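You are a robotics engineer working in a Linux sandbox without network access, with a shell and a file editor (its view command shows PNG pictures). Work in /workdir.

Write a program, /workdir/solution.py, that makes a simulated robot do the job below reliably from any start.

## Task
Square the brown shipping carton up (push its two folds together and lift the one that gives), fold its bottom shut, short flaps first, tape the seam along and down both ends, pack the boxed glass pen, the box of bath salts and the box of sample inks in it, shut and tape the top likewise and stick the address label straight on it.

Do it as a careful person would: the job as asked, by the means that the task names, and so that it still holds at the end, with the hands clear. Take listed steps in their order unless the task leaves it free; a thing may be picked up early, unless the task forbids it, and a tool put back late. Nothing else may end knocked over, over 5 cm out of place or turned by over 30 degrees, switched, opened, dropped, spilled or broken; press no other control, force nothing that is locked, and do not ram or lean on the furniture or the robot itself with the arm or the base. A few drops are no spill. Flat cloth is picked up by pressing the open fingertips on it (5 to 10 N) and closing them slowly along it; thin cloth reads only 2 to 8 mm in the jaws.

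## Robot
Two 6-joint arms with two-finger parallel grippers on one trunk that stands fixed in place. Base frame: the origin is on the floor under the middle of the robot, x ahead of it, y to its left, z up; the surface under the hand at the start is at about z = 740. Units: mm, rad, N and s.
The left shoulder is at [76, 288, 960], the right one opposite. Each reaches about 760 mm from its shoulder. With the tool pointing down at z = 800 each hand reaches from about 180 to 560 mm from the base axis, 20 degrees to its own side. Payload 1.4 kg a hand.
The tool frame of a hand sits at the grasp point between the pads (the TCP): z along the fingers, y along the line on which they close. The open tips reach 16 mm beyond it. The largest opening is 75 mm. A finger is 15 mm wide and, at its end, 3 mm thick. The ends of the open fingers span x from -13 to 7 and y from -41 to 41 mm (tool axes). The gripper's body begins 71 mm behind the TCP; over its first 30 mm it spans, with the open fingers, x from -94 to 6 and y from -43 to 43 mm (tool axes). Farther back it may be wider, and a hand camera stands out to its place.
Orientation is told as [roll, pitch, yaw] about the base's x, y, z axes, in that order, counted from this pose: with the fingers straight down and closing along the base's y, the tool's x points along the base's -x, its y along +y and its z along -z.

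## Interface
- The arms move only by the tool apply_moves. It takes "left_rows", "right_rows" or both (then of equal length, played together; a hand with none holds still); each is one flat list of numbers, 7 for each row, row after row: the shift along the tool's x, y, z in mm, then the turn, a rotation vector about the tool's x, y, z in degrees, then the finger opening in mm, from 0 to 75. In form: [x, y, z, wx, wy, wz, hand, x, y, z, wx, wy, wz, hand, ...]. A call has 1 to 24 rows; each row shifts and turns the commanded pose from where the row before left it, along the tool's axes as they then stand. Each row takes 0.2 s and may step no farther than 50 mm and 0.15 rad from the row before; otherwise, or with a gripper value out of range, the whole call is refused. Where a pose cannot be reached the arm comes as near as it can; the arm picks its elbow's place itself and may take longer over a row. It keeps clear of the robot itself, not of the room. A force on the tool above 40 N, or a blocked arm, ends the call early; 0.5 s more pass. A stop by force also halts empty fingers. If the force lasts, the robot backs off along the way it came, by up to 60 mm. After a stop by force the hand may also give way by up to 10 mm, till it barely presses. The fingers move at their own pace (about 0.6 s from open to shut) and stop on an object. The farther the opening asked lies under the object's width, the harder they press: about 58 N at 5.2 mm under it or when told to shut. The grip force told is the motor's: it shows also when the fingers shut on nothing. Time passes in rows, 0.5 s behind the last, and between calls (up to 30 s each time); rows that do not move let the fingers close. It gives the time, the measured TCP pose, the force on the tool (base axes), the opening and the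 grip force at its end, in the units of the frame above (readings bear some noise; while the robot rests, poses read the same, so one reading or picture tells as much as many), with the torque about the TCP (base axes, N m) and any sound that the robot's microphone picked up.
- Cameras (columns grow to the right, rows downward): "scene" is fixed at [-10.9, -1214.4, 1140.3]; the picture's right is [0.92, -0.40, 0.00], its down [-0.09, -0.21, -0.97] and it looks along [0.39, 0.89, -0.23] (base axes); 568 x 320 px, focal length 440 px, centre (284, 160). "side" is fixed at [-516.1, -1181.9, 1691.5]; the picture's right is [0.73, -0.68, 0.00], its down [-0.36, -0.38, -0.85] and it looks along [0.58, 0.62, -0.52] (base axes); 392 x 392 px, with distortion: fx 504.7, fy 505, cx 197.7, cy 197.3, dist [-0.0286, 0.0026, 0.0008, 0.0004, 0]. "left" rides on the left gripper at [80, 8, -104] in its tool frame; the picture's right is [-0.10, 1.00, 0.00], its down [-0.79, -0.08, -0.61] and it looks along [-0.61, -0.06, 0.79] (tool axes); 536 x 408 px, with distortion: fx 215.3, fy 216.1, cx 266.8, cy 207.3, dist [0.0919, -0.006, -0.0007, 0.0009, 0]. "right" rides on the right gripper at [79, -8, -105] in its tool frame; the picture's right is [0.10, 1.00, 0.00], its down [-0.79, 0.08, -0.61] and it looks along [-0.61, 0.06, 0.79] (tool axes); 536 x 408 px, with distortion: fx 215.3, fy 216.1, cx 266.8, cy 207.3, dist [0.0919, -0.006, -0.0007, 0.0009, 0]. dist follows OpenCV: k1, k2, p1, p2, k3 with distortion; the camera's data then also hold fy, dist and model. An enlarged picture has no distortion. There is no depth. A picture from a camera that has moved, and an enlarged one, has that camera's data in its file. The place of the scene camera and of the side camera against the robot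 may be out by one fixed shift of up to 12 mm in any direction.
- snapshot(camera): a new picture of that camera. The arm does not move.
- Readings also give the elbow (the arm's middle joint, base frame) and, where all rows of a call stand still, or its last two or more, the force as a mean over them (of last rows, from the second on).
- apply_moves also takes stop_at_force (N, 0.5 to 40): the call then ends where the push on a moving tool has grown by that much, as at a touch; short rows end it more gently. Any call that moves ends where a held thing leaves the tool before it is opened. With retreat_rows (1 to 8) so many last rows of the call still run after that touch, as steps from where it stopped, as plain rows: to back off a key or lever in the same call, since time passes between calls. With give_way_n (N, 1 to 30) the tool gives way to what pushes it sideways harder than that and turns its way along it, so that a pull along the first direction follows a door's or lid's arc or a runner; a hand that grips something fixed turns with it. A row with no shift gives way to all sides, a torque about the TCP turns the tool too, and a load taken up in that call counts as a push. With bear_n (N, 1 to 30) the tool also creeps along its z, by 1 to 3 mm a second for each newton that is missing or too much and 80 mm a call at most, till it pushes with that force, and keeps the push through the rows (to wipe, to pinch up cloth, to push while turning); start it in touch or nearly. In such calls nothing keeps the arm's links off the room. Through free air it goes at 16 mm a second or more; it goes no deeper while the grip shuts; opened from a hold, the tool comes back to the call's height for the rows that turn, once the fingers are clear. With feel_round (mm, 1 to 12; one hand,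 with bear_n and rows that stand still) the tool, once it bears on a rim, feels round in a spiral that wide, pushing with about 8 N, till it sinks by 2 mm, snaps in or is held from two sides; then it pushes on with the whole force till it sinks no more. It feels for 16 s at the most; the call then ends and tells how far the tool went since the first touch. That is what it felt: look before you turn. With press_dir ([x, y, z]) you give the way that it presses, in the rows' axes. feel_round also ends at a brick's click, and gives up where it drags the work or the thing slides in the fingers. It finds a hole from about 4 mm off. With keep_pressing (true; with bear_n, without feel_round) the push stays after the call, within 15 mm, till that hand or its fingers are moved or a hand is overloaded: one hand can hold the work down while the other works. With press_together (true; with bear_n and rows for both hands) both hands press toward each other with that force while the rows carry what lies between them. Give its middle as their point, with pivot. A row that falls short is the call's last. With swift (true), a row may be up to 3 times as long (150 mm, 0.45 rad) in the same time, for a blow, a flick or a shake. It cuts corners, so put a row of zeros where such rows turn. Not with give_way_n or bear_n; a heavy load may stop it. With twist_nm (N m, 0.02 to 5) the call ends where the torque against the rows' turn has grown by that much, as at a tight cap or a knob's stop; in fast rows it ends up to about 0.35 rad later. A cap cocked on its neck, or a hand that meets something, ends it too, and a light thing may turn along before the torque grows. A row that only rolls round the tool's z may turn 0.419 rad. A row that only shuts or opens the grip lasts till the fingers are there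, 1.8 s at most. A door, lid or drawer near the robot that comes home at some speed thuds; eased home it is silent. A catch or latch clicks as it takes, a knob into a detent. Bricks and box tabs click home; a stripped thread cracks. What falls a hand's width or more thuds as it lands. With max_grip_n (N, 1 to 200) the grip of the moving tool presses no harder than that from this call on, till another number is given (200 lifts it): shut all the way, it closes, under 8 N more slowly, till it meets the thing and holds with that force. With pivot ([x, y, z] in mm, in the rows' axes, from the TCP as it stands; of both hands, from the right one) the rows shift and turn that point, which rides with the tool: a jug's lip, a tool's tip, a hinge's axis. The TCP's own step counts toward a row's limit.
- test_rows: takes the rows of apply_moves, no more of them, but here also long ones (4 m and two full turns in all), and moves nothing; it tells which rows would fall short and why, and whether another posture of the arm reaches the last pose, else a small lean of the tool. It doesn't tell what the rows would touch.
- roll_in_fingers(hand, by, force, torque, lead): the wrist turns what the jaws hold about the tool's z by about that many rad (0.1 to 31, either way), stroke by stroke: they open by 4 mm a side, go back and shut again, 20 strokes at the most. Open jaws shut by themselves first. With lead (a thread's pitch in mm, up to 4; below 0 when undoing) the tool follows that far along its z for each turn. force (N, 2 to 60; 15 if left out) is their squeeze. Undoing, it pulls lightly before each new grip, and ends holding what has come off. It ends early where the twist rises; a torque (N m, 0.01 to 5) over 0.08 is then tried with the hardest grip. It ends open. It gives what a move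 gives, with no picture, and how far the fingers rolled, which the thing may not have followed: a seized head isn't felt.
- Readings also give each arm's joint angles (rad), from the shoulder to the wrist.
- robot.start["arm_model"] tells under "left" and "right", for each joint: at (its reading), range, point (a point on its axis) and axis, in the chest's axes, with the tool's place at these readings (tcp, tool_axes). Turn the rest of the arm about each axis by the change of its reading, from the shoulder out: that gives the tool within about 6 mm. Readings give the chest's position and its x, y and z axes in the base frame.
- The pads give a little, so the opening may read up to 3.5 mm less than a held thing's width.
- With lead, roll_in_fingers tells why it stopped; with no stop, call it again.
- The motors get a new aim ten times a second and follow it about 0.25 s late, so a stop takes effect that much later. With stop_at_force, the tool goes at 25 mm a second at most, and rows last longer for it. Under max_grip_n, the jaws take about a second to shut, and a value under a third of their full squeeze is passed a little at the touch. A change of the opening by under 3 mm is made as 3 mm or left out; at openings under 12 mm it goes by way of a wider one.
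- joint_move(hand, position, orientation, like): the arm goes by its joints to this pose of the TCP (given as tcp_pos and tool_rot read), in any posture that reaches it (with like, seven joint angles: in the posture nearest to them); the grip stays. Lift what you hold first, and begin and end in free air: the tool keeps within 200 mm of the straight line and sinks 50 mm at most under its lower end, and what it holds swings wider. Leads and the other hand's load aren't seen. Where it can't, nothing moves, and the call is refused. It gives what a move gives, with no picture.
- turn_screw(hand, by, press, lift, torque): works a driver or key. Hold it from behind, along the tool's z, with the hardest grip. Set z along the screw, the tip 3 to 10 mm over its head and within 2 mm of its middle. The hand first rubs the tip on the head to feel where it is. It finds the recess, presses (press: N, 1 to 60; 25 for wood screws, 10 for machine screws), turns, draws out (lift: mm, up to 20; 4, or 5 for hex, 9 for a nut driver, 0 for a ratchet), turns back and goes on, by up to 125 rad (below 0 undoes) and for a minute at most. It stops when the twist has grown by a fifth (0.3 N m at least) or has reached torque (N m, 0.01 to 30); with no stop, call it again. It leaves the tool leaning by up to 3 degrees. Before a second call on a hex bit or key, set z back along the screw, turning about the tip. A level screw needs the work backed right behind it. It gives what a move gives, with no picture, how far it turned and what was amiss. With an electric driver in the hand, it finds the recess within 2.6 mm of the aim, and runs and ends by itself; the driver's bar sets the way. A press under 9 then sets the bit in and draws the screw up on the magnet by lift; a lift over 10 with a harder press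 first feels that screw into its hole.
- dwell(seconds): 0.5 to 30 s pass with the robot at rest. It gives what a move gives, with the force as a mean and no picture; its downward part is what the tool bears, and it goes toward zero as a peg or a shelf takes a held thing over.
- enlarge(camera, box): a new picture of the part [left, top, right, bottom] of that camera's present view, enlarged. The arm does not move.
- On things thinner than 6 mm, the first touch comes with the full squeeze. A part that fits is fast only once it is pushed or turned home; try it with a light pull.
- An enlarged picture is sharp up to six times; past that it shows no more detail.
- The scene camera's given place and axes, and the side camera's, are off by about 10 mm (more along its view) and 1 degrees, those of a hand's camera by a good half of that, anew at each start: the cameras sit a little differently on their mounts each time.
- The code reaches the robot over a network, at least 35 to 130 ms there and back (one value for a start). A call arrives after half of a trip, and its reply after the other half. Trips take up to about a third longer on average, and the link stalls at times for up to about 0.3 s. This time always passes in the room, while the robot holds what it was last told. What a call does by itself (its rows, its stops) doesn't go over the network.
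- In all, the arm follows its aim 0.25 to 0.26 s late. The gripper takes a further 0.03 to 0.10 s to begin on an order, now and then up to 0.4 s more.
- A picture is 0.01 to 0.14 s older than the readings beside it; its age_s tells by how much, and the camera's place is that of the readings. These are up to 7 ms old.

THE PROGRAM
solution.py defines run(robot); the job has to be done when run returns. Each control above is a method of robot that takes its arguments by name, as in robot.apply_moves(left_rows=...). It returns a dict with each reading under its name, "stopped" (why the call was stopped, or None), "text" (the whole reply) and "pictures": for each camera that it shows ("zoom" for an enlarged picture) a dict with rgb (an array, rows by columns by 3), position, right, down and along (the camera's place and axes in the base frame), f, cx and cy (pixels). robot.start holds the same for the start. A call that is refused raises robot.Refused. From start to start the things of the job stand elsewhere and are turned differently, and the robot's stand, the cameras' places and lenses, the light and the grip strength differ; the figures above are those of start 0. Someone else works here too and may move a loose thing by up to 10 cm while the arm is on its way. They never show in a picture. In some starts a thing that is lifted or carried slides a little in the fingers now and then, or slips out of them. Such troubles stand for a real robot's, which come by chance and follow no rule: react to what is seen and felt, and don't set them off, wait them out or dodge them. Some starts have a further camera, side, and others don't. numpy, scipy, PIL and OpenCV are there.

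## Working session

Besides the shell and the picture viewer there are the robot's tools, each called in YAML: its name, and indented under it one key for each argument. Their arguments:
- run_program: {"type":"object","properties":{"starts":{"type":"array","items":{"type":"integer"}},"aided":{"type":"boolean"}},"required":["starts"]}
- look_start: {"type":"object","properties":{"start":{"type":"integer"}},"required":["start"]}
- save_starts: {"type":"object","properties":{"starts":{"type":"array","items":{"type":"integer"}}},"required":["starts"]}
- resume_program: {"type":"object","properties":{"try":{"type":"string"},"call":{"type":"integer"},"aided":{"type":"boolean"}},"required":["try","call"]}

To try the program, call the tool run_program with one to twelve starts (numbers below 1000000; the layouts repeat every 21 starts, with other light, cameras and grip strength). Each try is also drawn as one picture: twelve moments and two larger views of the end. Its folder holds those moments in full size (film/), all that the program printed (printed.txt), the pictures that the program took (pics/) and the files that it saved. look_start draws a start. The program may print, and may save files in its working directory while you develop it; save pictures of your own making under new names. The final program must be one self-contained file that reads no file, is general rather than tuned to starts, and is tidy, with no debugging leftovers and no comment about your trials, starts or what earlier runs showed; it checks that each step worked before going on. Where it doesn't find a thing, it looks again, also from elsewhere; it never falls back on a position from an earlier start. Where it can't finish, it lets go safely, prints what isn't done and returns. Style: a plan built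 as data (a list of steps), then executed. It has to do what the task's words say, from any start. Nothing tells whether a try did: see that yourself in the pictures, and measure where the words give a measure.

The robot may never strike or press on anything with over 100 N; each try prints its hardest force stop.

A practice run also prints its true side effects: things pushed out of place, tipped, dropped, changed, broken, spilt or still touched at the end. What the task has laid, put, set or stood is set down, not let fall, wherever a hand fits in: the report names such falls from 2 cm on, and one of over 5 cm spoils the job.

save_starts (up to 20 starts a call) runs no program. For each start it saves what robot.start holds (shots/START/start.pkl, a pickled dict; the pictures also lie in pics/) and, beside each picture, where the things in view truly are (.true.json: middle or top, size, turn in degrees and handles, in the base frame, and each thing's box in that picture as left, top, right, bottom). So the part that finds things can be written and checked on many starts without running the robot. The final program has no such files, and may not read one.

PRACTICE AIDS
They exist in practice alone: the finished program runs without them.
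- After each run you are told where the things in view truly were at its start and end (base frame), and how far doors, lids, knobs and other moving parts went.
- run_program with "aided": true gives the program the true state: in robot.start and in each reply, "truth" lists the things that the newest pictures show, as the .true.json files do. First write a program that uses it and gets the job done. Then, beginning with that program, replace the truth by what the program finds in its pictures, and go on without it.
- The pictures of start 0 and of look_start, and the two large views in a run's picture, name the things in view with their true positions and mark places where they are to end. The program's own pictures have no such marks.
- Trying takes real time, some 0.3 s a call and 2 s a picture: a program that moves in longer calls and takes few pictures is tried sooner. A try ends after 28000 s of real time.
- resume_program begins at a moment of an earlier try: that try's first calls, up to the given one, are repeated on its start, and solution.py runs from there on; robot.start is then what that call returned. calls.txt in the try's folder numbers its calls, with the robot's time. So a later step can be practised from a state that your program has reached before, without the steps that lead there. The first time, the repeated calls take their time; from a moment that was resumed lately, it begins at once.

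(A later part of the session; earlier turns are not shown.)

```bash
cd /workdir && ls && wc -l src/*.py
```

```text
build.sh
dev
exp
pics
runs
shots
solution.py
src
src_old_055
src_old_056
src_old_059
start0
tools
   239 src/arm.py
   151 src/calib.py
   113 src/cam.py
   136 src/carrying.py
    98 src/carton.py
   147 src/fit.py
   293 src/handling.py
   387 src/job.py
   242 src/kin.py
    96 src/label.py
    61 src/packing.py
   385 src/rig.py
   228 src/sight.py
   123 src/taping.py
    94 src/things.py
  2793 total
```

```bash
cd /workdir && cat src/handling.py
```

```text
# ----------------------------------------------------------------------------------------------------------------------
# Handling the carton with the fingertips
# ----------------------------------------------------------------------------------------------------------------------


def downward_turns(count=90, rolls=16):
    """Orientations of a tool, spread evenly from straight down to a little above level."""
    k = np.arange(count) + 0.5
    heights, bearings = -1 + 1.15 * k / count, k * np.pi * (3 - np.sqrt(5))
    ways = np.column_stack([np.sqrt(1 - heights ** 2) * np.cos(bearings), np.sqrt(1 - heights ** 2) * np.sin(bearings), heights])
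    return np.array([axes(way, Z) @ rot(Z, roll) for way in ways for roll in np.arange(rolls) * 360 / rolls])


ANY_TURN = downward_turns()
TABLE_TOP = Box(pose(), [0, -2000, 0], [2000, 2000, TABLE])


def touching(point, normal, turns):
    """For each orientation, the tool's pose with which the fingertips touch a surface at this point."""
    depth = (-(normal @ turns) @ TIP_CORNERS.T).max(axis=-1)
    return poses_of(point + depth[..., None] * normal - turns @ TIP, turns)


def fingertip_layers(points, normals, lean, flat_side=0.35, weight=1.0):
    """The poses with which closed fingertips may touch each of these points, leaning by so much at most, and their costs."""
    leans, grippy = np.degrees(np.arccos(-normals @ ANY_TURN[:, :, 2].T)), -normals @ ANY_TURN[:, :, 0].T < flat_side
    return dict(layers=[touching(point, normal, ANY_TURN) for point, normal in zip(points, normals)],
                costs=np.where(grippy & (leans < lean), weight * (leans / 60) ** 2, np.inf))


def paired_turns(rolls, leans):
    """Orientations with which both open fingertips touch a face that looks along y, and which may follow which."""
    turns = np.array([rot(Y, roll) @ axes(-Y, X) @ rot(Y, lean) for roll in rolls for lean in leans])
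    roll, lean = np.divmod(np.arange(len(turns)), len(leans))
    return turns, (roll[:, None] == roll) & (np.abs(lean[:, None] - lean) <= 2), np.tile(leans, len(rolls))


Carry = namedtuple("Carry", "ways grips pushes end")
Bend = namedtuple("Bend", "ways bed phases")
Fold = namedtuple("Fold", "ways flaps angles creasing creases")
Creasing = namedtuple("Creasing", "last place radii moments")
Touch = namedtuple("Touch", "tip tilt force opening", defaults=[0 * Z, 0])
Hold = namedtuple("Hold", "corner left right")
Phase = namedtuple("Phase", "holds settle wait", defaults=[False, 0])

DRAGS = [(lean, [x, y, 9], [190, -y, 12.5]) for lean in (30, 42) for x, y in ((-40, 0), (-80, 0), (-80, -40), (-80, 40))]
SET = 0.6                                                         # the share of a bend that a crease keeps
CREASINGS = {SHORT_WALLS: Creasing(148, 0, ([0, 90, 148], [62, 56, 38]), ([0, 17, 60, 90, 150], [0, 350, 370, 260, 170])),
             LONG_WALLS: Creasing(90, -20, ([0, 90], [60, 54]), ([0, 14, 25, 55, 70, 90], [0, 350, 430, 430, 340, 260]))}


def at_folds(corner, share=1.0, left_off=(0, 0, 0), right_off=(0, 0, 0)):
    """The left fingertips on the table at the left fold, and the right ones pushing the right fold toward them."""
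    sine, cosine, beyond = np.sin(np.radians(corner)), np.cos(np.radians(corner)), max(corner - 90, 0)
    fold = np.array([LENGTH / 2 + WIDTH * cosine + BOARD * sine + 5 - beyond / 15, 0, WIDTH * sine - 3.2 + beyond / 10])
    force = share * np.interp(corner, [5, 8, 12, 20, 30, 45, 60, 90], [24, 22, 19, 14, 10, 7, 5, 4])
    push, down = force * unit(fold + LENGTH / 2 * X), (2 + 0.15 * force) * (not np.any(left_off))
    return Hold(corner, Touch(np.add([-117, 0, 1], left_off), np.interp(corner, [60, 100], [45, 57]), push * [1, 1, 0] - down * Z),
                Touch(fold + right_off, np.interp(corner, [0, 30, 80, 110], [0, -10, -10, 8]), -push))


def astride(corner, along=0.0, down=0.0, right_off=(0, 0, 0), left_off=(0, 0, 0), opening=32):
    """The right fingers astride the raised fold, one on the upper wall and one on the right wall; the left ones at the left fold."""
    tilt, slope = np.interp(corner, [104, 136], [-30, -10]), np.radians(max(corner, 60))
    half = rot(Y, -tilt) @ X * opening / 2
    fold = LENGTH / 2 * X + rot(Y, -corner) @ X * WIDTH + BOARD * np.array([1 / np.tan(slope / 2), 0, 2])
    on_wall = fold + 2 * half[2] * np.array([1 / np.tan(slope), 0, 1])
    return Hold(corner, at_folds(max(corner, 100), 0.7, left_off).left,
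                Touch(on_wall - half + right_off, tilt, np.array([-along, 0, -down]), opening))


ASIDE = (-115, 0, 170)


def raising(corner):
    """The phases that push the two folds together until the walls lean past upright, and let them spring back."""
    def beyond(*angles):
        return [at_folds(max(angle, corner)) for angle in angles]
    return [Phase([at_folds(corner, 0, (-18, 0, 40), (15, 0, 48)), at_folds(corner, 0, (-7, 0, 0.5), (10, 0, 0))], settle=True),
            Phase([at_folds(corner, 0)] + beyond(2, 5, 8, 13)),
            Phase(beyond(19, 24, 30, 42, 54)),
            Phase(beyond(66, 78, 90, 100, 108, 116), wait=12),
            Phase([at_folds(104, 0), at_folds(90, 0), at_folds(76, 0), at_folds(62, 0, right_off=(10, 0, 0)),
                   at_folds(62, 0, right_off=(15, 0, 50))])]


def overbending(corner, wait=15):
    """The phases that take the walls from their resting angle to their stop, from where they spring back square."""
    return [Phase([astride(corner, right_off=(12, 0, 34)), astride(corner, right_off=(11, 0, 6))], settle=True),
            Phase([astride(corner, 0, 1, (9, 0, 0)), astride(corner, 1, 1.5), astride((corner + 90) / 2, 3, 2.5), astride(90, 3.5, 3),
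                   astride(102, 3.5, 4), astride(114, 1, 7.5)]),
            Phase([astride(114, 0.5, 7.5, left_off=off) for off in ((-26, 0, 10), (-62, 0, 60), ASIDE)]),
            Phase([astride(angle, 0, 7, left_off=ASIDE) for angle in (121, 128, 136)], wait=wait),
            Phase([astride(angle, 0, down, (4, 0, 0), ASIDE) for angle, down in ((125, 4), (114, 3), (102, 2), (90, 1))]
                  + [astride(90, 0, 0, off, ASIDE) for off in ((10, 0, 6), (14, 0, 36))])]


class Handling:
    """What the two hands do with the carton."""

    def __init__(self, rig):
        self.rig, self.carton, self.guesses, self.bent = rig, None, [], []

    def place_carton(self, carton):
        self.carton = carton
        self.rig.obstacles["carton"] = carton.boxes()

    def expect(self, carton, *alternatives, bent=()):
        """Notes what the carton should be like after the next action, what else it may be like, and which flaps are bent."""
        self.guesses, self.bent = [carton, self.carton, *alternatives], bent

    def has_room(self, stages):
        """Whether the carton keeps clear of all other things in these stages."""
        points = np.vstack([box.skeleton() for stage in stages for box in stage.boxes()])
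        points = np.vstack([points] + [points * [1, 1, 0] + Z * (TABLE + height) for height in (15, 74)])
        return all(box.distance(points).min() > 12 for box in self.rig.besides("carton"))

    def go_to(self, ways, grips=None):
        """Takes the hands through free air to where their ways begin."""
        self.rig.fingers(grips or dict.fromkeys(ways, 0))
        self.rig.gather({arm: way.qs[0] for arm, way in ways.items()})
        self.rig.settle(*ways, within=1.2)
        self.note("arrived")

    def plan_touches(self, tracks, stages, away=(20, 20), **limits):
        """Ways for the closed fingertips along rows of points and normals, from and to a little off the surface."""
        wishes, touched = {}, [[TABLE_TOP, *stage.boxes()] for stage in stages[:1] + stages + stages[-1:]]
        for arm, track in tracks.items():
            points, normals = np.array([track[0], *track, track[-1]]).swapaxes(0, 1)
            points[[0, -1]] += np.c_[list(away)] * normals[[0, -1]]
            wishes[arm] = dict(**fingertip_layers(points, normals, **limits), grip=0, ignore=("carton", "table"), room=4, touched=touched)
        return self.rig.plan_both(wishes)

    def plan_slide(self, carton, goal):
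        """How two fingertips drag the flat carton to another site, or None."""
        stages = [carton] + [carton.copy(frame) for frame in line([carton.frame, goal.frame], 40, 8)]
        for lean, *spots in DRAGS if self.has_room(stages[2:] + stages[-1:]) else ():
            tracks = {arm: np.array([apply(bed_of(stage), spot) for stage in stages]) for arm, spot in zip(self.rig.arms, spots)}
            ways = self.plan_touches({arm: [(point, Z) for point in track] for arm, track in tracks.items()}, stages, lean=lean)
            if ways:
                return Carry(ways, None, {arm: unit(track[-1] - track[0] + 1e-6) for arm, track in tracks.items()}, stages[-1])
        return None

    def slide(self, plan):
        rig, ways = self.rig, plan.ways
        self.expect(plan.end)
        self.go_to(ways)
        rig.straight({arm: way.poses[[1, 1]] for arm, way in ways.items()}, {arm: [0 * Z, -5 * Z] for arm in ways}, rows=3)
        rig.straight({arm: way.poses[2:-1] for arm, way in ways.items()}, {arm: 1.7 * plan.pushes[arm] - 5 * Z for arm in ways}, step=10)
        self.place_carton(plan.end)
        rig.straight({arm: way.poses[-2:] for arm, way in ways.items()}, rows=3)

    def plan_bending(self, carton, phases):
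        """How both hands' closed fingertips go through the holds of these phases on the lying carton, or None."""
        def hand(touch, pitch):
            turned = bed[:3, :3] @ rot(X, pitch) @ axes(rot(Y, -touch.tilt) @ -Z, -Y)
            return pose(apply(bed, touch.tip) - turned @ TIP, turned)
        bed, holds, pitches = bed_of(carton), [hold for phase in phases for hold in phase.holds], np.arange(-24, 49, 12)
        stages = [lying_carton(bed, hold.corner) for hold in holds]
        ways = self.has_room(stages[::2]) and self.rig.plan_both({
            arm: dict(layers=[[hand(getattr(hold, arm.name), pitch) for pitch in pitches] for hold in holds], costs=(pitches / 40) ** 2,
                      links=np.abs(pitches[:, None] - pitches) <= 12, grip=getattr(holds[0], arm.name).opening, ignore=("carton", "table"), room=2,
                      touched=[[TABLE_TOP, *stage.boxes()] for stage in stages])
            for arm in self.rig.arms})
        return Bend(ways, bed, phases) if ways else None

    def bend(self, plan):
        """Takes the fingertips through the phases, and checks that the carton keeps up with them."""
        rig, (ways, bed, phases), done = self.rig, plan, 0
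        self.expect(*(lying_carton(bed, corner) for corner in (phases[-1].holds[-1].corner + 3, 78, 48, 32, 16)))
        self.go_to(ways, {arm: getattr(phases[0].holds[0], arm.name).opening for arm in ways})
        for phase in phases:
            part, done = slice(done, done + len(phase.holds)), done + len(phase.holds)
            thrusts = {arm: [bed[:3, :3] @ getattr(hold, arm.name).force for hold in phase.holds] for arm in ways}
            rig.straight({arm: way.poses[part] for arm, way in ways.items()}, thrusts, rows=4)
            self.place_carton(lying_carton(bed, phase.holds[-1].corner))
            self.note("bent", phase.holds[-1].corner)
            if phase.settle:
                rig.settle(rig.right, within=0.6)
            if max(gap(arm.tool, arm.target)[0] for arm in ways) > 28:
                raise Trouble("the fingertips have slipped off the carton")
            if phase.wait:
                rig.call("dwell", seconds=phase.wait)

    def plan_tumble(self, carton, goal):
        """How the hands lift the carton between its short walls, turn it about its long axis and set it down, or None.

        The left hand's open fingertips turn it; it pivots on the closed fingertips of the right."""
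        rig = self.rig
        frames = [carton.copy(frame).rested().frame for frame in line([carton.frame, goal.frame], 70, 15)]
        frames = [carton.frame] * 2 + [shifted(frame, 20 * Z) for frame in [carton.frame] + frames] + frames[-1:] * 2
        stages = [carton.copy(frame) for frame in frames]
        faces = {arm: np.array([stage.wall(carton.short_wall(arm.side)) for stage in stages]) @ pose(Y * BOARD / 2) for arm in rig.arms}
        for face in faces.values():
            face[[0, -1]] = face[[0, -1]] @ pose(22 * Y)
        turns, links, leans = paired_turns(np.arange(0, 360, 15), np.arange(-21, 29, 7))
        scene = dict(ignore=("carton",), touched=[stage.boxes() for stage in stages])
        ways = self.has_room(stages[2:-1]) and rig.plan_both({
            rig.left: dict(layers=faces[rig.left][:, None] @ touching(0 * Y, Y, turns), costs=(leans / 25) ** 2, links=links, grip=75, **scene),
            rig.right: dict(**fingertip_layers(faces[rig.right][:, :3, 3], faces[rig.right][:, :3, 1], 38), grip=0, **scene)})
        pushes = {arm: -face[:, :3, 1] for arm, face in faces.items()}
        return Carry(ways, {rig.left: 75, rig.right: 0}, pushes, stages[-1]) if ways else None

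    def tumble(self, plan, force=7.0):
        rig, (ways, grips, pushes, end) = self.rig, plan
        self.expect(end, self.carton.at(end.site))
        self.go_to(ways, grips)
        rig.straight({arm: shifted(way.poses[1], 2 * pushes[arm][1]) for arm, way in ways.items()}, rows=5)
        rig.straight({arm: way.poses[1] for arm, way in ways.items()}, {arm: force * pushes[arm][1] for arm in ways}, rows=4)
        self.note("clamped")
        rig.straight({arm: way.poses[2:-1] for arm, way in ways.items()}, {arm: force * pushes[arm][2:-1] for arm in ways}, step=12, degrees=3)
        self.note("carried")
        self.place_carton(end)
        rig.straight({arm: way.poses[-2:] for arm, way in ways.items()}, rows=4)

    def plan_push(self, carton, goal):
        """How two fingertips push the standing carton toward another site, or None.

        They turn it by opposite corners of its short walls, or shove it crosswise by a long wall."""
        stages = [carton] + [carton.copy(frame) for frame in line([carton.frame, goal.frame], 40, 12)]
        turning, across = goal.site[2] - carton.site[2], apply(inv(seam_of(carton)), goal.frame[:3, 3])[1]
        tracks = {}
        for arm in self.rig.arms:
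            if abs(turning) < 10 < abs(across):
                normal = -np.sign(across) * Y
                point = (WIDTH / 2 + BOARD) * normal - 75 * arm.side * X
            else:
                normal = -arm.side * X
                point = (LENGTH / 2 + BOARD) * normal + 55 * np.sign(turning) * np.cross(Z, normal)
            tracks[arm] = [(apply(seam, point - 42 * Z), seam[:3, :3] @ normal) for seam in map(seam_of, stages)]
        ways = self.has_room(stages[1:]) and self.plan_touches(tracks, stages, lean=70, flat_side=1, weight=2)
        return Carry(ways, None, None, stages[-1]) if ways else None

    def push(self, plan):
        rig, ways = self.rig, plan.ways
        self.expect(plan.end)
        self.go_to(ways)
        rig.straight({arm: way.poses[1:-1] for arm, way in ways.items()}, step=6, degrees=3)
        rig.settle(*ways)
        self.note("pushed")
        self.place_carton(plan.end)
        rig.straight({arm: way.poses[-1] for arm, way in ways.items()}, step=10)

    def plan_folding(self, carton, walls):
        """How the closed fingertips fold the upper flaps of the short or the long walls, or None."""
        creasing, end = CREASINGS[walls], carton.up
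        flaps = {arm: (carton.short_wall(arm.side) if walls == SHORT_WALLS else carton.long_wall(arm.side), end) for arm in self.rig.arms}
        start = min(min(carton.flaps[flap] for flap in flaps.values()), 80)
        angles = np.linspace(start, creasing.last, 2 + int((creasing.last - start) / 18))
        stages = [carton.folded(walls, end, angle) for angle in angles]
        tracks = {arm: [(apply(face, [creasing.place * arm.side, BOARD / 2, np.interp(angle, *creasing.radii)]), face[:3, 1])
                        for angle in angles for face in [carton.flap(*flap, angle)]] for arm, flap in flaps.items()}
        ways = self.plan_touches(tracks, stages, away=(14, 0), lean=80, flat_side=1, weight=4)
        return ways and Fold(ways, flaps, angles, creasing, {arm: carton.flap(*flap, 0) for arm, flap in flaps.items()})

    def push_flaps(self, plan, angle, thrusts):
        """Takes the fingertips to where the flaps have this angle. The thrusts are given in the flaps' frames."""
        place = np.interp(angle, plan.angles, np.arange(len(plan.angles)))
        k = min(int(place), len(plan.angles) - 2)
        turns = {arm: crease[:3, :3] @ rot(X, angle) for arm, crease in plan.creases.items()}
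        self.rig.straight({arm: blend(way.poses[k + 1], way.poses[k + 2], place - k) for arm, way in plan.ways.items()},
                          {arm: turns[arm] @ thrusts[arm] for arm in turns}, rows=2)
        return turns

    def fold(self, plan, hold=4):
        """Folds two flaps toward each other step by step, holds them for their creases to set, and lets them spring back.

        Tells whether they went all the way."""
        (start, last), walls = plan.angles[[0, -1]], [wall for wall, _ in plan.flaps.values()]
        self.expect(self.carton.folded(walls, self.carton.up, SET * last), bent=list(plan.flaps.values()))
        self.go_to(plan.ways)
        extras = {arm: np.zeros(3) for arm in plan.ways}
        self.push_flaps(plan, start, extras)
        for angle in [*np.linspace(start, last, int((last - start) / 7))[1:], *[last] * hold]:
            moment = np.interp(angle - start, *plan.creasing.moments)
            for _ in range(4):
                thrusts = {arm: extra - Y * moment / np.interp(angle, *plan.creasing.radii) for arm, extra in extras.items()}
                turns = self.push_flaps(plan, angle, thrusts)
                lags = {arm: arm.lag() for arm in extras}
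                extras = {arm: np.clip(extras[arm] + 0.6 * lags[arm][1] @ turns[arm], -9, 9) for arm in extras}
                worst = max(np.linalg.norm(error) for error, _ in lags.values())
                if worst < (4 if angle == last else 7):
                    break
            if worst > 14:
                break
            if angle == last:
                self.rig.call("dwell", seconds=2)
        self.note("folded", angle)
        for back, share in zip(np.linspace(angle, max(SET * angle - 6, start), 5)[1:], (0.6, 0.3, 0.1, 0)):
            self.push_flaps(plan, back, {arm: share * thrust for arm, thrust in thrusts.items()})
        self.place_carton(self.carton.folded(walls, self.carton.up, max(SET * angle, start)))
        self.rig.straight({arm: shifted(arm.target, 22 * unit(Z + (crease[:3, :3] @ rot(X, back))[:, 1])) for arm, crease in plan.creases.items()})
        return worst < 14
```

```bash
cd /workdir && cat src/job.py
```

```text
# ----------------------------------------------------------------------------------------------------------------------
# The job
# ----------------------------------------------------------------------------------------------------------------------

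TAPING_GRASPS = [gun_grasp(True, lean) for lean in (-12, -6, 0)]
GUN_GRASPS = ([gun_grasp(False, lean) for lean in (30, 22, 14, 6)] + [gun_grasp(True, lean) for lean in (-12, -24, 0, 10)], [0, 0.5, 2, 5, 0, 0.3, 0.3, 2])
IDEAL_SITES = {SIDE: (410, -200, -5), BOTTOM: (430, -170, 3), TOP: (450, -165, 3)}
SLANTS = (40, 33)                                                 # by how much the carton may be turned for taping
SHIFTS = sorted(np.mgrid[-105:121:15, -90:76:15].reshape(2, -1).T, key=lambda shift: np.hypot(shift[0], 1.3 * shift[1]))
UNSEEN = [Box(pose(), [0, -1100, 0], [1200, 500, TABLE + 80]), Box(pose(), [-300, 420, 0], [1200, 600, 2000]),
          Box(pose([550, 0, TABLE], rot(Y, 22)), [0, -650, 0], [300, 20, 310])]           # kept clear of till the room is known


def shut(carton):
    return carton.folded(WALLS, carton.up, 90)


class Job:
    """For each step, a method that does it and one that tells whether it is done."""

    def __init__(self, robot):
        rig = self.rig = Rig(robot)
        self.calibration, self.sight, self.hands = Calibration(rig), Sight(rig), Handling(rig)
        self.carrying = Carrying(rig, self.sight)
        self.packing, self.taping, self.labelling = Packing(rig, self.carrying), Taping(rig, self.hands), Labelling(rig, self.hands)
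        self.goods = {thing.name: thing for thing in (boxed("pen", "purple", [200, 44, 33], 1.0), boxed("bath salts", "yellow", [100, 55, 40], 2.0),
                                                      boxed("inks", "teal", [80, 52, 45], 1.5))}
        self.gun, self.label = Gun(), Label()
        self.sites, self.stands, self.slants = {}, {}, {}          # where each end is closed, where it is turned up, how it is taped
        self.moved, self.packed, self.label_laid = set(), set(), False
        rig.obstacles["unseen"] = UNSEEN

    def see_carton(self):
        """The carton, looked at anew if it has been touched."""
        hands = self.hands
        if hands.guesses:
            hands.place_carton(self.sight.measure(hands.guesses, hands.bent))
            hands.guesses = []
        return hands.carton

    # Getting to know the place

    def find_mounts(self):
        for arm in self.rig.arms:
            if not arm.mounted and not arm.find_mount(self.rig.look(arm)):
                arm.find_mount(self.sight.scan(arm.name, (250, 600), (-400, 100)))

    def mounts_found(self):
        return all(arm.mounted for arm in self.rig.arms)

    def calibrate(self):
        rig, calibration = self.rig, self.calibration
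        for arm in (rig.right, rig.left):
            calibration.add(rig.look(arm))
        for arm in (rig.right, rig.left):
            rig.park(rig.other(arm))
            for _ in range(14):
                if calibration.count(arm) >= 8:
                    break
                view = calibration.next_view(arm) if calibration.views else None
                if view is None:
                    calibration.add(self.sight.scan(arm.name, (250, 700), (-500, 50)))
                else:
                    rig.travel(arm, view)
                    calibration.add(rig.look(arm))

    def calibrated(self):
        return all(self.calibration.count(arm) >= 7 for arm in self.rig.arms)

    def survey(self):
        sight = self.sight
        pictures = self.calibration.pictures() + [sight.scan(*area) for area in AREAS[:4]]
        carton = lying_carton(self.calibration.carton, 2)
        sight.table = table = find_table(pictures, carton.corners()[:, 0].min())
        self.rig.obstacles["room"] = room_boxes(table, first([find_board(pictures, table)], "the board with the instructions is not found"))
        for thing in [self.label, self.gun, *self.goods.values()]:
            sight.search(thing, pictures)
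        self.hands.place_carton(carton)
        self.calibration.views.clear()
        del self.rig.obstacles["unseen"]

    def surveyed(self):
        return self.hands.carton is not None

    # Making room

    def plan_taping(self, carton, grasps=TAPING_GRASPS):
        for grasp in grasps:
            with self.rig.right.supposing(**load_of(self.gun, grasp), grip=self.gun.width), self.rig.without(self.gun.name):
                strip = self.taping.plan(shut(carton), grasp)
            if strip:
                return strip
        return None

    def plan_closing(self, carton):
        """How to fold the long flaps, where the seam can be taped as well; or None."""
        return self.plan_taping(carton) and self.hands.plan_folding(carton.folded(SHORT_WALLS, carton.up, 90), LONG_WALLS)

    def suits_lying(self, carton):
        """Whether the carton can be squared and stood up from where it lies."""
        hands = self.hands
        return (self.sight.on_table(carton.frame[:3, 3], 70) and hands.plan_bending(carton, raising(2))
                and hands.plan_bending(carton, overbending(64)) and self.plan_tumble(carton, BOTTOM))

    def suits_closing(self, carton, slant, leeway):
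        """Whether the standing carton can be closed at its site, also if it stands a little nearer or farther."""
        hands, slanted = self.hands, [carton.at([carton.site[0] + off, carton.site[1], slant]) for off in (0, -leeway, leeway)]
        return (self.sight.on_table(carton.frame[:3, 3], 90) and hands.has_room([carton, *slanted]) and all(map(self.plan_taping, slanted))
                and (carton.up == BOTTOM or self.labelling.plan(shut(slanted[0]), self.label.frame))
                and hands.plan_push(carton, slanted[0]) and hands.plan_folding(carton, SHORT_WALLS) and self.plan_closing(slanted[0]))

    def suits_turning(self, carton):
        """Whether the carton can be stood up at its site."""
        return self.sight.on_table(carton.frame[:3, 3], 90) and self.hands.plan_tumble(carton.at(carton.site, SIDE), carton)

    def choose_sites(self):
        """Chooses where the carton shall lie and stand, as if the gun and the goods were out of the way."""
        empty, trouble = Carton(np.eye(4)), "there is no room to work in"
        with self.rig.without(self.gun.name, *self.goods):
            for up, carton in ((TOP, empty.folded(WALLS, BOTTOM, 90)), (BOTTOM, empty)):
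                choices = ((np.add(IDEAL_SITES[up], [*shift, 0]), slant, leeway) for leeway in (12, 0) for shift in SHIFTS for slant in SLANTS)
                self.sites[up], self.slants[up], _ = first((c for c in choices if self.suits_closing(carton.at(c[0], up), *c[1:])), trouble)
                sites = (self.sites[up] + [*shift, 0] for shift in SHIFTS)
                self.stands[up] = first((site for site in sites if self.suits_turning(carton.at(site, up))), trouble)
            sites = (np.add(IDEAL_SITES[SIDE], [*shift, yaw]) for shift in SHIFTS for yaw in (0, -10, 10))
            self.sites[SIDE] = first((site for site in sites if self.suits_lying(empty.at(site, SIDE))), trouble)

    def sites_chosen(self):
        return SIDE in self.sites

    def crowding(self, thing, frames):
        """For frames of a thing, by how many mm it reaches into the space that the hands need round the carton."""
        frames, balls, (xs, ys, _) = np.reshape(frames, (-1, 4, 4)), thing.balls(), np.transpose([*self.sites.values(), *self.stands.values()])
        space = Box(pose(), [-500, ys.min() - 330, 0], [xs.max() + 180, ys.max() + 300, 2000])
        centres = balls[:, :3] @ frames[:, :3, :3].transpose(0, 2, 1) + frames[:, None, :3, 3]
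        return np.maximum((balls[:, 3] - space.distance(centres)).max(axis=1), 0)

    def crowding_goods(self):
        return [thing for thing in self.goods.values() if thing.name not in self.moved and self.crowding(thing, thing.frame) > 0]

    def move_goods(self, thing, spots, costs):
        """The left hand takes a box to the best of these spots. Tells whether it can."""
        choices = np.array([(flipped, lean, roll) for flipped in (0, 1) for lean in range(-40, 41, 10) for roll in (0, -8, 8, -15, 15)])
        grasps, awkward = [box_grasp(thing, *choice) for choice in choices], np.abs(choices) @ [0, 0.05, 0.4]
        return self.carrying.move(self.rig.left, thing, grasps, awkward, spots, costs)

    def clear_goods(self):
        while self.crowding_goods():
            for thing in sorted(self.crowding_goods(), key=lambda thing: -thing.frame[1, 3]):
                spots = np.array([thing.lying(x, y, yaw) for x in range(240, 661, 30) for y in range(100, 431, 25) for yaw in range(0, 360, 30)])
                if self.move_goods(thing, spots, self.crowding(thing, spots) / 3 - spots[:, 1, 3] / 60 + thing.span(spots, X) / 60):
                    self.moved.add(thing.name)
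                    break
            else:
                raise Trouble("the goods cannot be moved out of the way")

    def goods_clear(self):
        return not self.crowding_goods()

    def lay_gun_ready(self):
        """Lays the gun out of the way and so that the right hand can take it in the grasp for taping."""
        gun, right = self.gun, self.rig.right
        spots = np.array([gun.lying(x, y, yaw) for x in range(300, 661, 30) for y in range(-800, -439, 30) for yaw in range(0, 360, 12)])
        costs = self.carrying.rate(right, gun, spots, TAPING_GRASPS).max(axis=1) + self.crowding(gun, spots) / 3
        if not self.carrying.move(right, gun, *GUN_GRASPS, spots, costs):
            raise Trouble("the tape gun cannot be laid ready")
        self.moved.add(gun.name)

    def gun_ready(self):
        gun = self.gun
        within_reach = np.isfinite(self.carrying.rate(self.rig.right, gun, gun.frame, TAPING_GRASPS)).all()
        return within_reach and (gun.name in self.moved or not self.crowding(gun, gun.frame))

    def return_gun(self):
        spots = [nudged(self.gun.home, [x, y, yaw]) for x in (0, -12, 12) for y in (0, -12, 12) for yaw in (0, -8, 8)]
        costs = np.array([sum(gap(spot, self.gun.home)) for spot in spots])
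        if not self.carrying.move(self.rig.right, self.gun, *GUN_GRASPS, spots, costs):
            raise Trouble("the tape gun cannot be put back")

    def gun_returned(self):
        return self.gun.home is None or np.less(gap(self.gun.frame, self.gun.home), (28, 15)).all()

    # Squaring the carton, and turning it

    def slide(self):
        self.hands.expect(self.hands.carton)
        carton = self.see_carton()
        goal = lying_carton(bed_of(carton.copy(corner=90).at(self.sites[SIDE])), carton.corner)
        self.hands.slide(first([self.hands.plan_slide(carton, goal)], "the hands cannot slide the carton"))

    def slid(self):
        carton = self.see_carton()
        near = np.less(gap(bed_of(carton), bed_of(carton.copy(corner=90).at(self.sites[SIDE]))), (22, 6)).all()
        return near and self.suits_lying(lying_carton(bed_of(carton), 90))

    def bend(self, phases):
        carton = self.see_carton()
        self.hands.bend(first([self.hands.plan_bending(carton, phases(carton.corner))], "the hands cannot reach the carton's folds"))

    def open_up(self):
        if self.see_carton().corner < 8 and not self.slid():
            self.slide()
        self.bend(raising)

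    def opened_up(self):
        return self.see_carton().corner > 50

    def square(self):
        self.bend(overbending if self.opened_up() else raising)

    def squared(self):
        return self.see_carton().corner > 85

    def slanted(self, end):
        return np.r_[self.sites[end][:2], self.slants[end]]

    def arrange(self, planner, site):
        """Pushes the standing carton to a site, and gives the planner's plan for it there."""
        for attempt in range(5):
            carton = self.see_carton()
            plan = (np.abs(carton.site - site) < np.multiply([20, 20, 7], 1 + attempt / 2)).all() and planner(carton)
            if plan:
                return plan
            pushes = (self.hands.plan_push(carton, carton.at(site + [*shift, 0])) for shift in SHIFTS[:13])
            self.hands.push(first(pushes, "the hands cannot turn the carton"))
        raise Trouble("the carton does not come to its site")

    def plan_tumble(self, carton, toward):
        up = carton.up + np.sign(toward - carton.up)
        goals = (carton.at(self.stands[toward] + [*shift, 0], up) for shift in SHIFTS[:13])
        return next(filter(None, (self.hands.plan_tumble(carton, goal) for goal in goals)), None)

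    def turn_over(self, up):
        """Tumbles the carton by quarter turns till this end of it is uppermost."""
        for _ in range(2):
            carton, planner = self.see_carton(), partial(self.plan_tumble, toward=up)
            if carton.up == SIDE:
                self.hands.tumble(first([planner(carton)], "the hands cannot turn the carton over"))
            elif carton.up != up:
                self.hands.tumble(self.arrange(planner, self.stands[carton.up]))

    def turned_over(self, up):
        return self.see_carton().up == up

    # Closing an end

    def lowest(self, walls, end):
        """The angle of the less folded of two flaps."""
        return min(self.see_carton().flaps[wall, end] for wall in walls)

    def fold_short_flaps(self, end):
        self.hands.fold(self.arrange(partial(self.hands.plan_folding, walls=SHORT_WALLS), self.sites[end]))

    def short_flaps_folded(self, end):
        return self.lowest(SHORT_WALLS, end) > 82

    def fold_long_flaps(self, end):
        plan = self.arrange(self.plan_closing, self.slanted(end))
        if not self.hands.fold(plan):
            self.fold_short_flaps(end)

    def long_flaps_folded(self, end):
        return self.lowest(LONG_WALLS, end) > 40

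    def tape(self, end):
        rig, gun = self.rig, self.gun
        if not self.long_flaps_folded(end):
            self.fold_long_flaps(end)
        if not self.gun_ready():
            self.lay_gun_ready()
        self.carrying.take(rig.right, gun, self.arrange(self.plan_taping, self.slanted(end)).grasp)
        for _ in range(2):
            self.carrying.regard(rig.right)
            strip = first([self.plan_taping(self.hands.carton, [gun.grasp])], "the gun cannot be drawn over the carton")
            rig.travel(rig.right, strip.start)
        self.taping.tape(strip, shut(self.hands.carton))
        self.carrying.set_down(rig.right, gun.frame)

    def taped(self, end):
        return self.lowest(LONG_WALLS, end) > 80 and self.sight.taped(self.hands.carton)

    # Packing and labelling

    def pack(self, name):
        thing, right, carrying = self.goods[name], self.rig.right, self.carrying
        grasps = packing_grasps(thing)
        self.arrange(partial(self.packing.plan, thing=thing, grasp=grasps[0]), self.sites[TOP])
        if carrying.rate(right, thing, thing.frame, grasps).min() > 10:
            spots = [thing.lying(x, y, yaw) for x in range(240, 541, 20) for y in range(-40, 181, 20) for yaw in range(0, 360, 15)]
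            if not self.move_goods(thing, spots, carrying.rate(right, thing, spots, grasps).min(axis=1)):
                raise Trouble(f"the left hand cannot pass the {name} to the right one")
        carrying.take(right, thing, grasps[carrying.rate(right, thing, thing.frame, grasps).argmin()])
        self.packing.lower(self.hands.carton, thing)
        self.hands.expect(self.hands.carton)
        if self.sight.inside(right, thing, self.hands.carton):
            self.packed.add(name)
        else:
            self.sight.search(thing)

    def is_packed(self, name):
        return name in self.packed

    def stick_label(self):
        rig, label, labelling = self.rig, self.label, self.labelling
        if not self.label_laid:
            self.arrange(partial(labelling.plan, label=label.frame), self.slanted(TOP))
            rig.park(rig.right)
            rig.watch(rig.left, label.marks(label.frame)[0].corners(), (150, 230), (55, 85))
            self.sight.relook(rig.left, label)
            plan = first([labelling.plan(self.hands.carton, label.frame)], "the label cannot be reached")
            labelling.take(plan.take)
            self.label_laid = True
            labelling.lay(plan.lay, plan.pin)
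        carton = self.hands.carton
        self.hands.expect(carton)
        labelling.dab(first([labelling.plan_dabbing(carton, seam_of(carton) @ LABEL_SPOT)], "the label cannot be pressed on"))

    def labelled(self):
        if not self.label_laid:
            return False
        spot = seam_of(self.see_carton()) @ LABEL_SPOT
        picture = self.rig.watch(self.rig.right, self.label.marks(spot)[0].corners(), (180, 260), (60, 88))
        frame = found_near(self.label, [picture], spot, 30)
        self.note("label seen", frame is not None and gap(frame, spot))
        return frame is not None and gap(frame, spot)[1] < 10

    def clear_hands(self):
        for arm in self.rig.arms:
            self.rig.park(arm)

    def hands_clear(self):
        return all(np.abs(arm.q - PARKED[arm.name]).max() < 0.3 for arm in self.rig.arms)


Step = namedtuple("Step", "name do done arguments", defaults=[()])
TRIES = 5


def closing(name, end):
    return [Step(f"fold the short flaps of the {name}", Job.fold_short_flaps, Job.short_flaps_folded, [end]),
            Step(f"fold the long flaps of the {name}", Job.fold_long_flaps, Job.long_flaps_folded, [end]),
            Step(f"tape the {name}", Job.tape, Job.taped, [end])]


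TIDYING = [Step("put the tape gun back", Job.return_gun, Job.gun_returned),
           Step("take the hands clear", Job.clear_hands, Job.hands_clear)]
PLAN = [Step("find how the cameras sit on the hands", Job.find_mounts, Job.mounts_found),
        Step("find the carton and calibrate the arms on it", Job.calibrate, Job.calibrated),
        Step("find the table and the things on it", Job.survey, Job.surveyed),
        Step("choose where to work", Job.choose_sites, Job.sites_chosen),
        Step("move the goods out of the way", Job.clear_goods, Job.goods_clear),
        Step("lay the tape gun ready", Job.lay_gun_ready, Job.gun_ready),
        Step("slide the flat carton to its site", Job.slide, Job.slid),
        Step("push the carton's folds together", Job.open_up, Job.opened_up),
        Step("square the carton", Job.square, Job.squared),
        Step("stand the carton bottom up", Job.turn_over, Job.turned_over, [BOTTOM]),
        *closing("bottom", BOTTOM),
        Step("stand the carton upright", Job.turn_over, Job.turned_over, [TOP]),
        *(Step(f"pack the {name}", Job.pack, Job.is_packed, [name]) for name in SEATS),
        *closing("top", TOP),
        Step("stick the label on", Job.stick_label, Job.labelled)]


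def work(job, step):
    """Does a step until its check is passed. Tells whether it was."""
    troubled = False
    for attempt in range(TRIES + 1):
        try:
            if troubled:
                job.carrying.recover()
            job.rig.squeeze, troubled = 1.5 * attempt * troubled, False
            if step.done(job, *step.arguments):
                return True
            if attempt < TRIES:
                step.do(job, *step.arguments)
        except Trouble as trouble:
            print(f"{step.name}: {trouble}")
            troubled = True
    return False


def run(robot):
    job, undone = Job(robot), list(PLAN)
    while undone and work(job, undone[0]):
        undone.pop(0)
    undone += [step for step in TIDYING if not work(job, step)]
    print("Not done: " + "; ".join(step.name for step in undone) if undone else "Done.")
```

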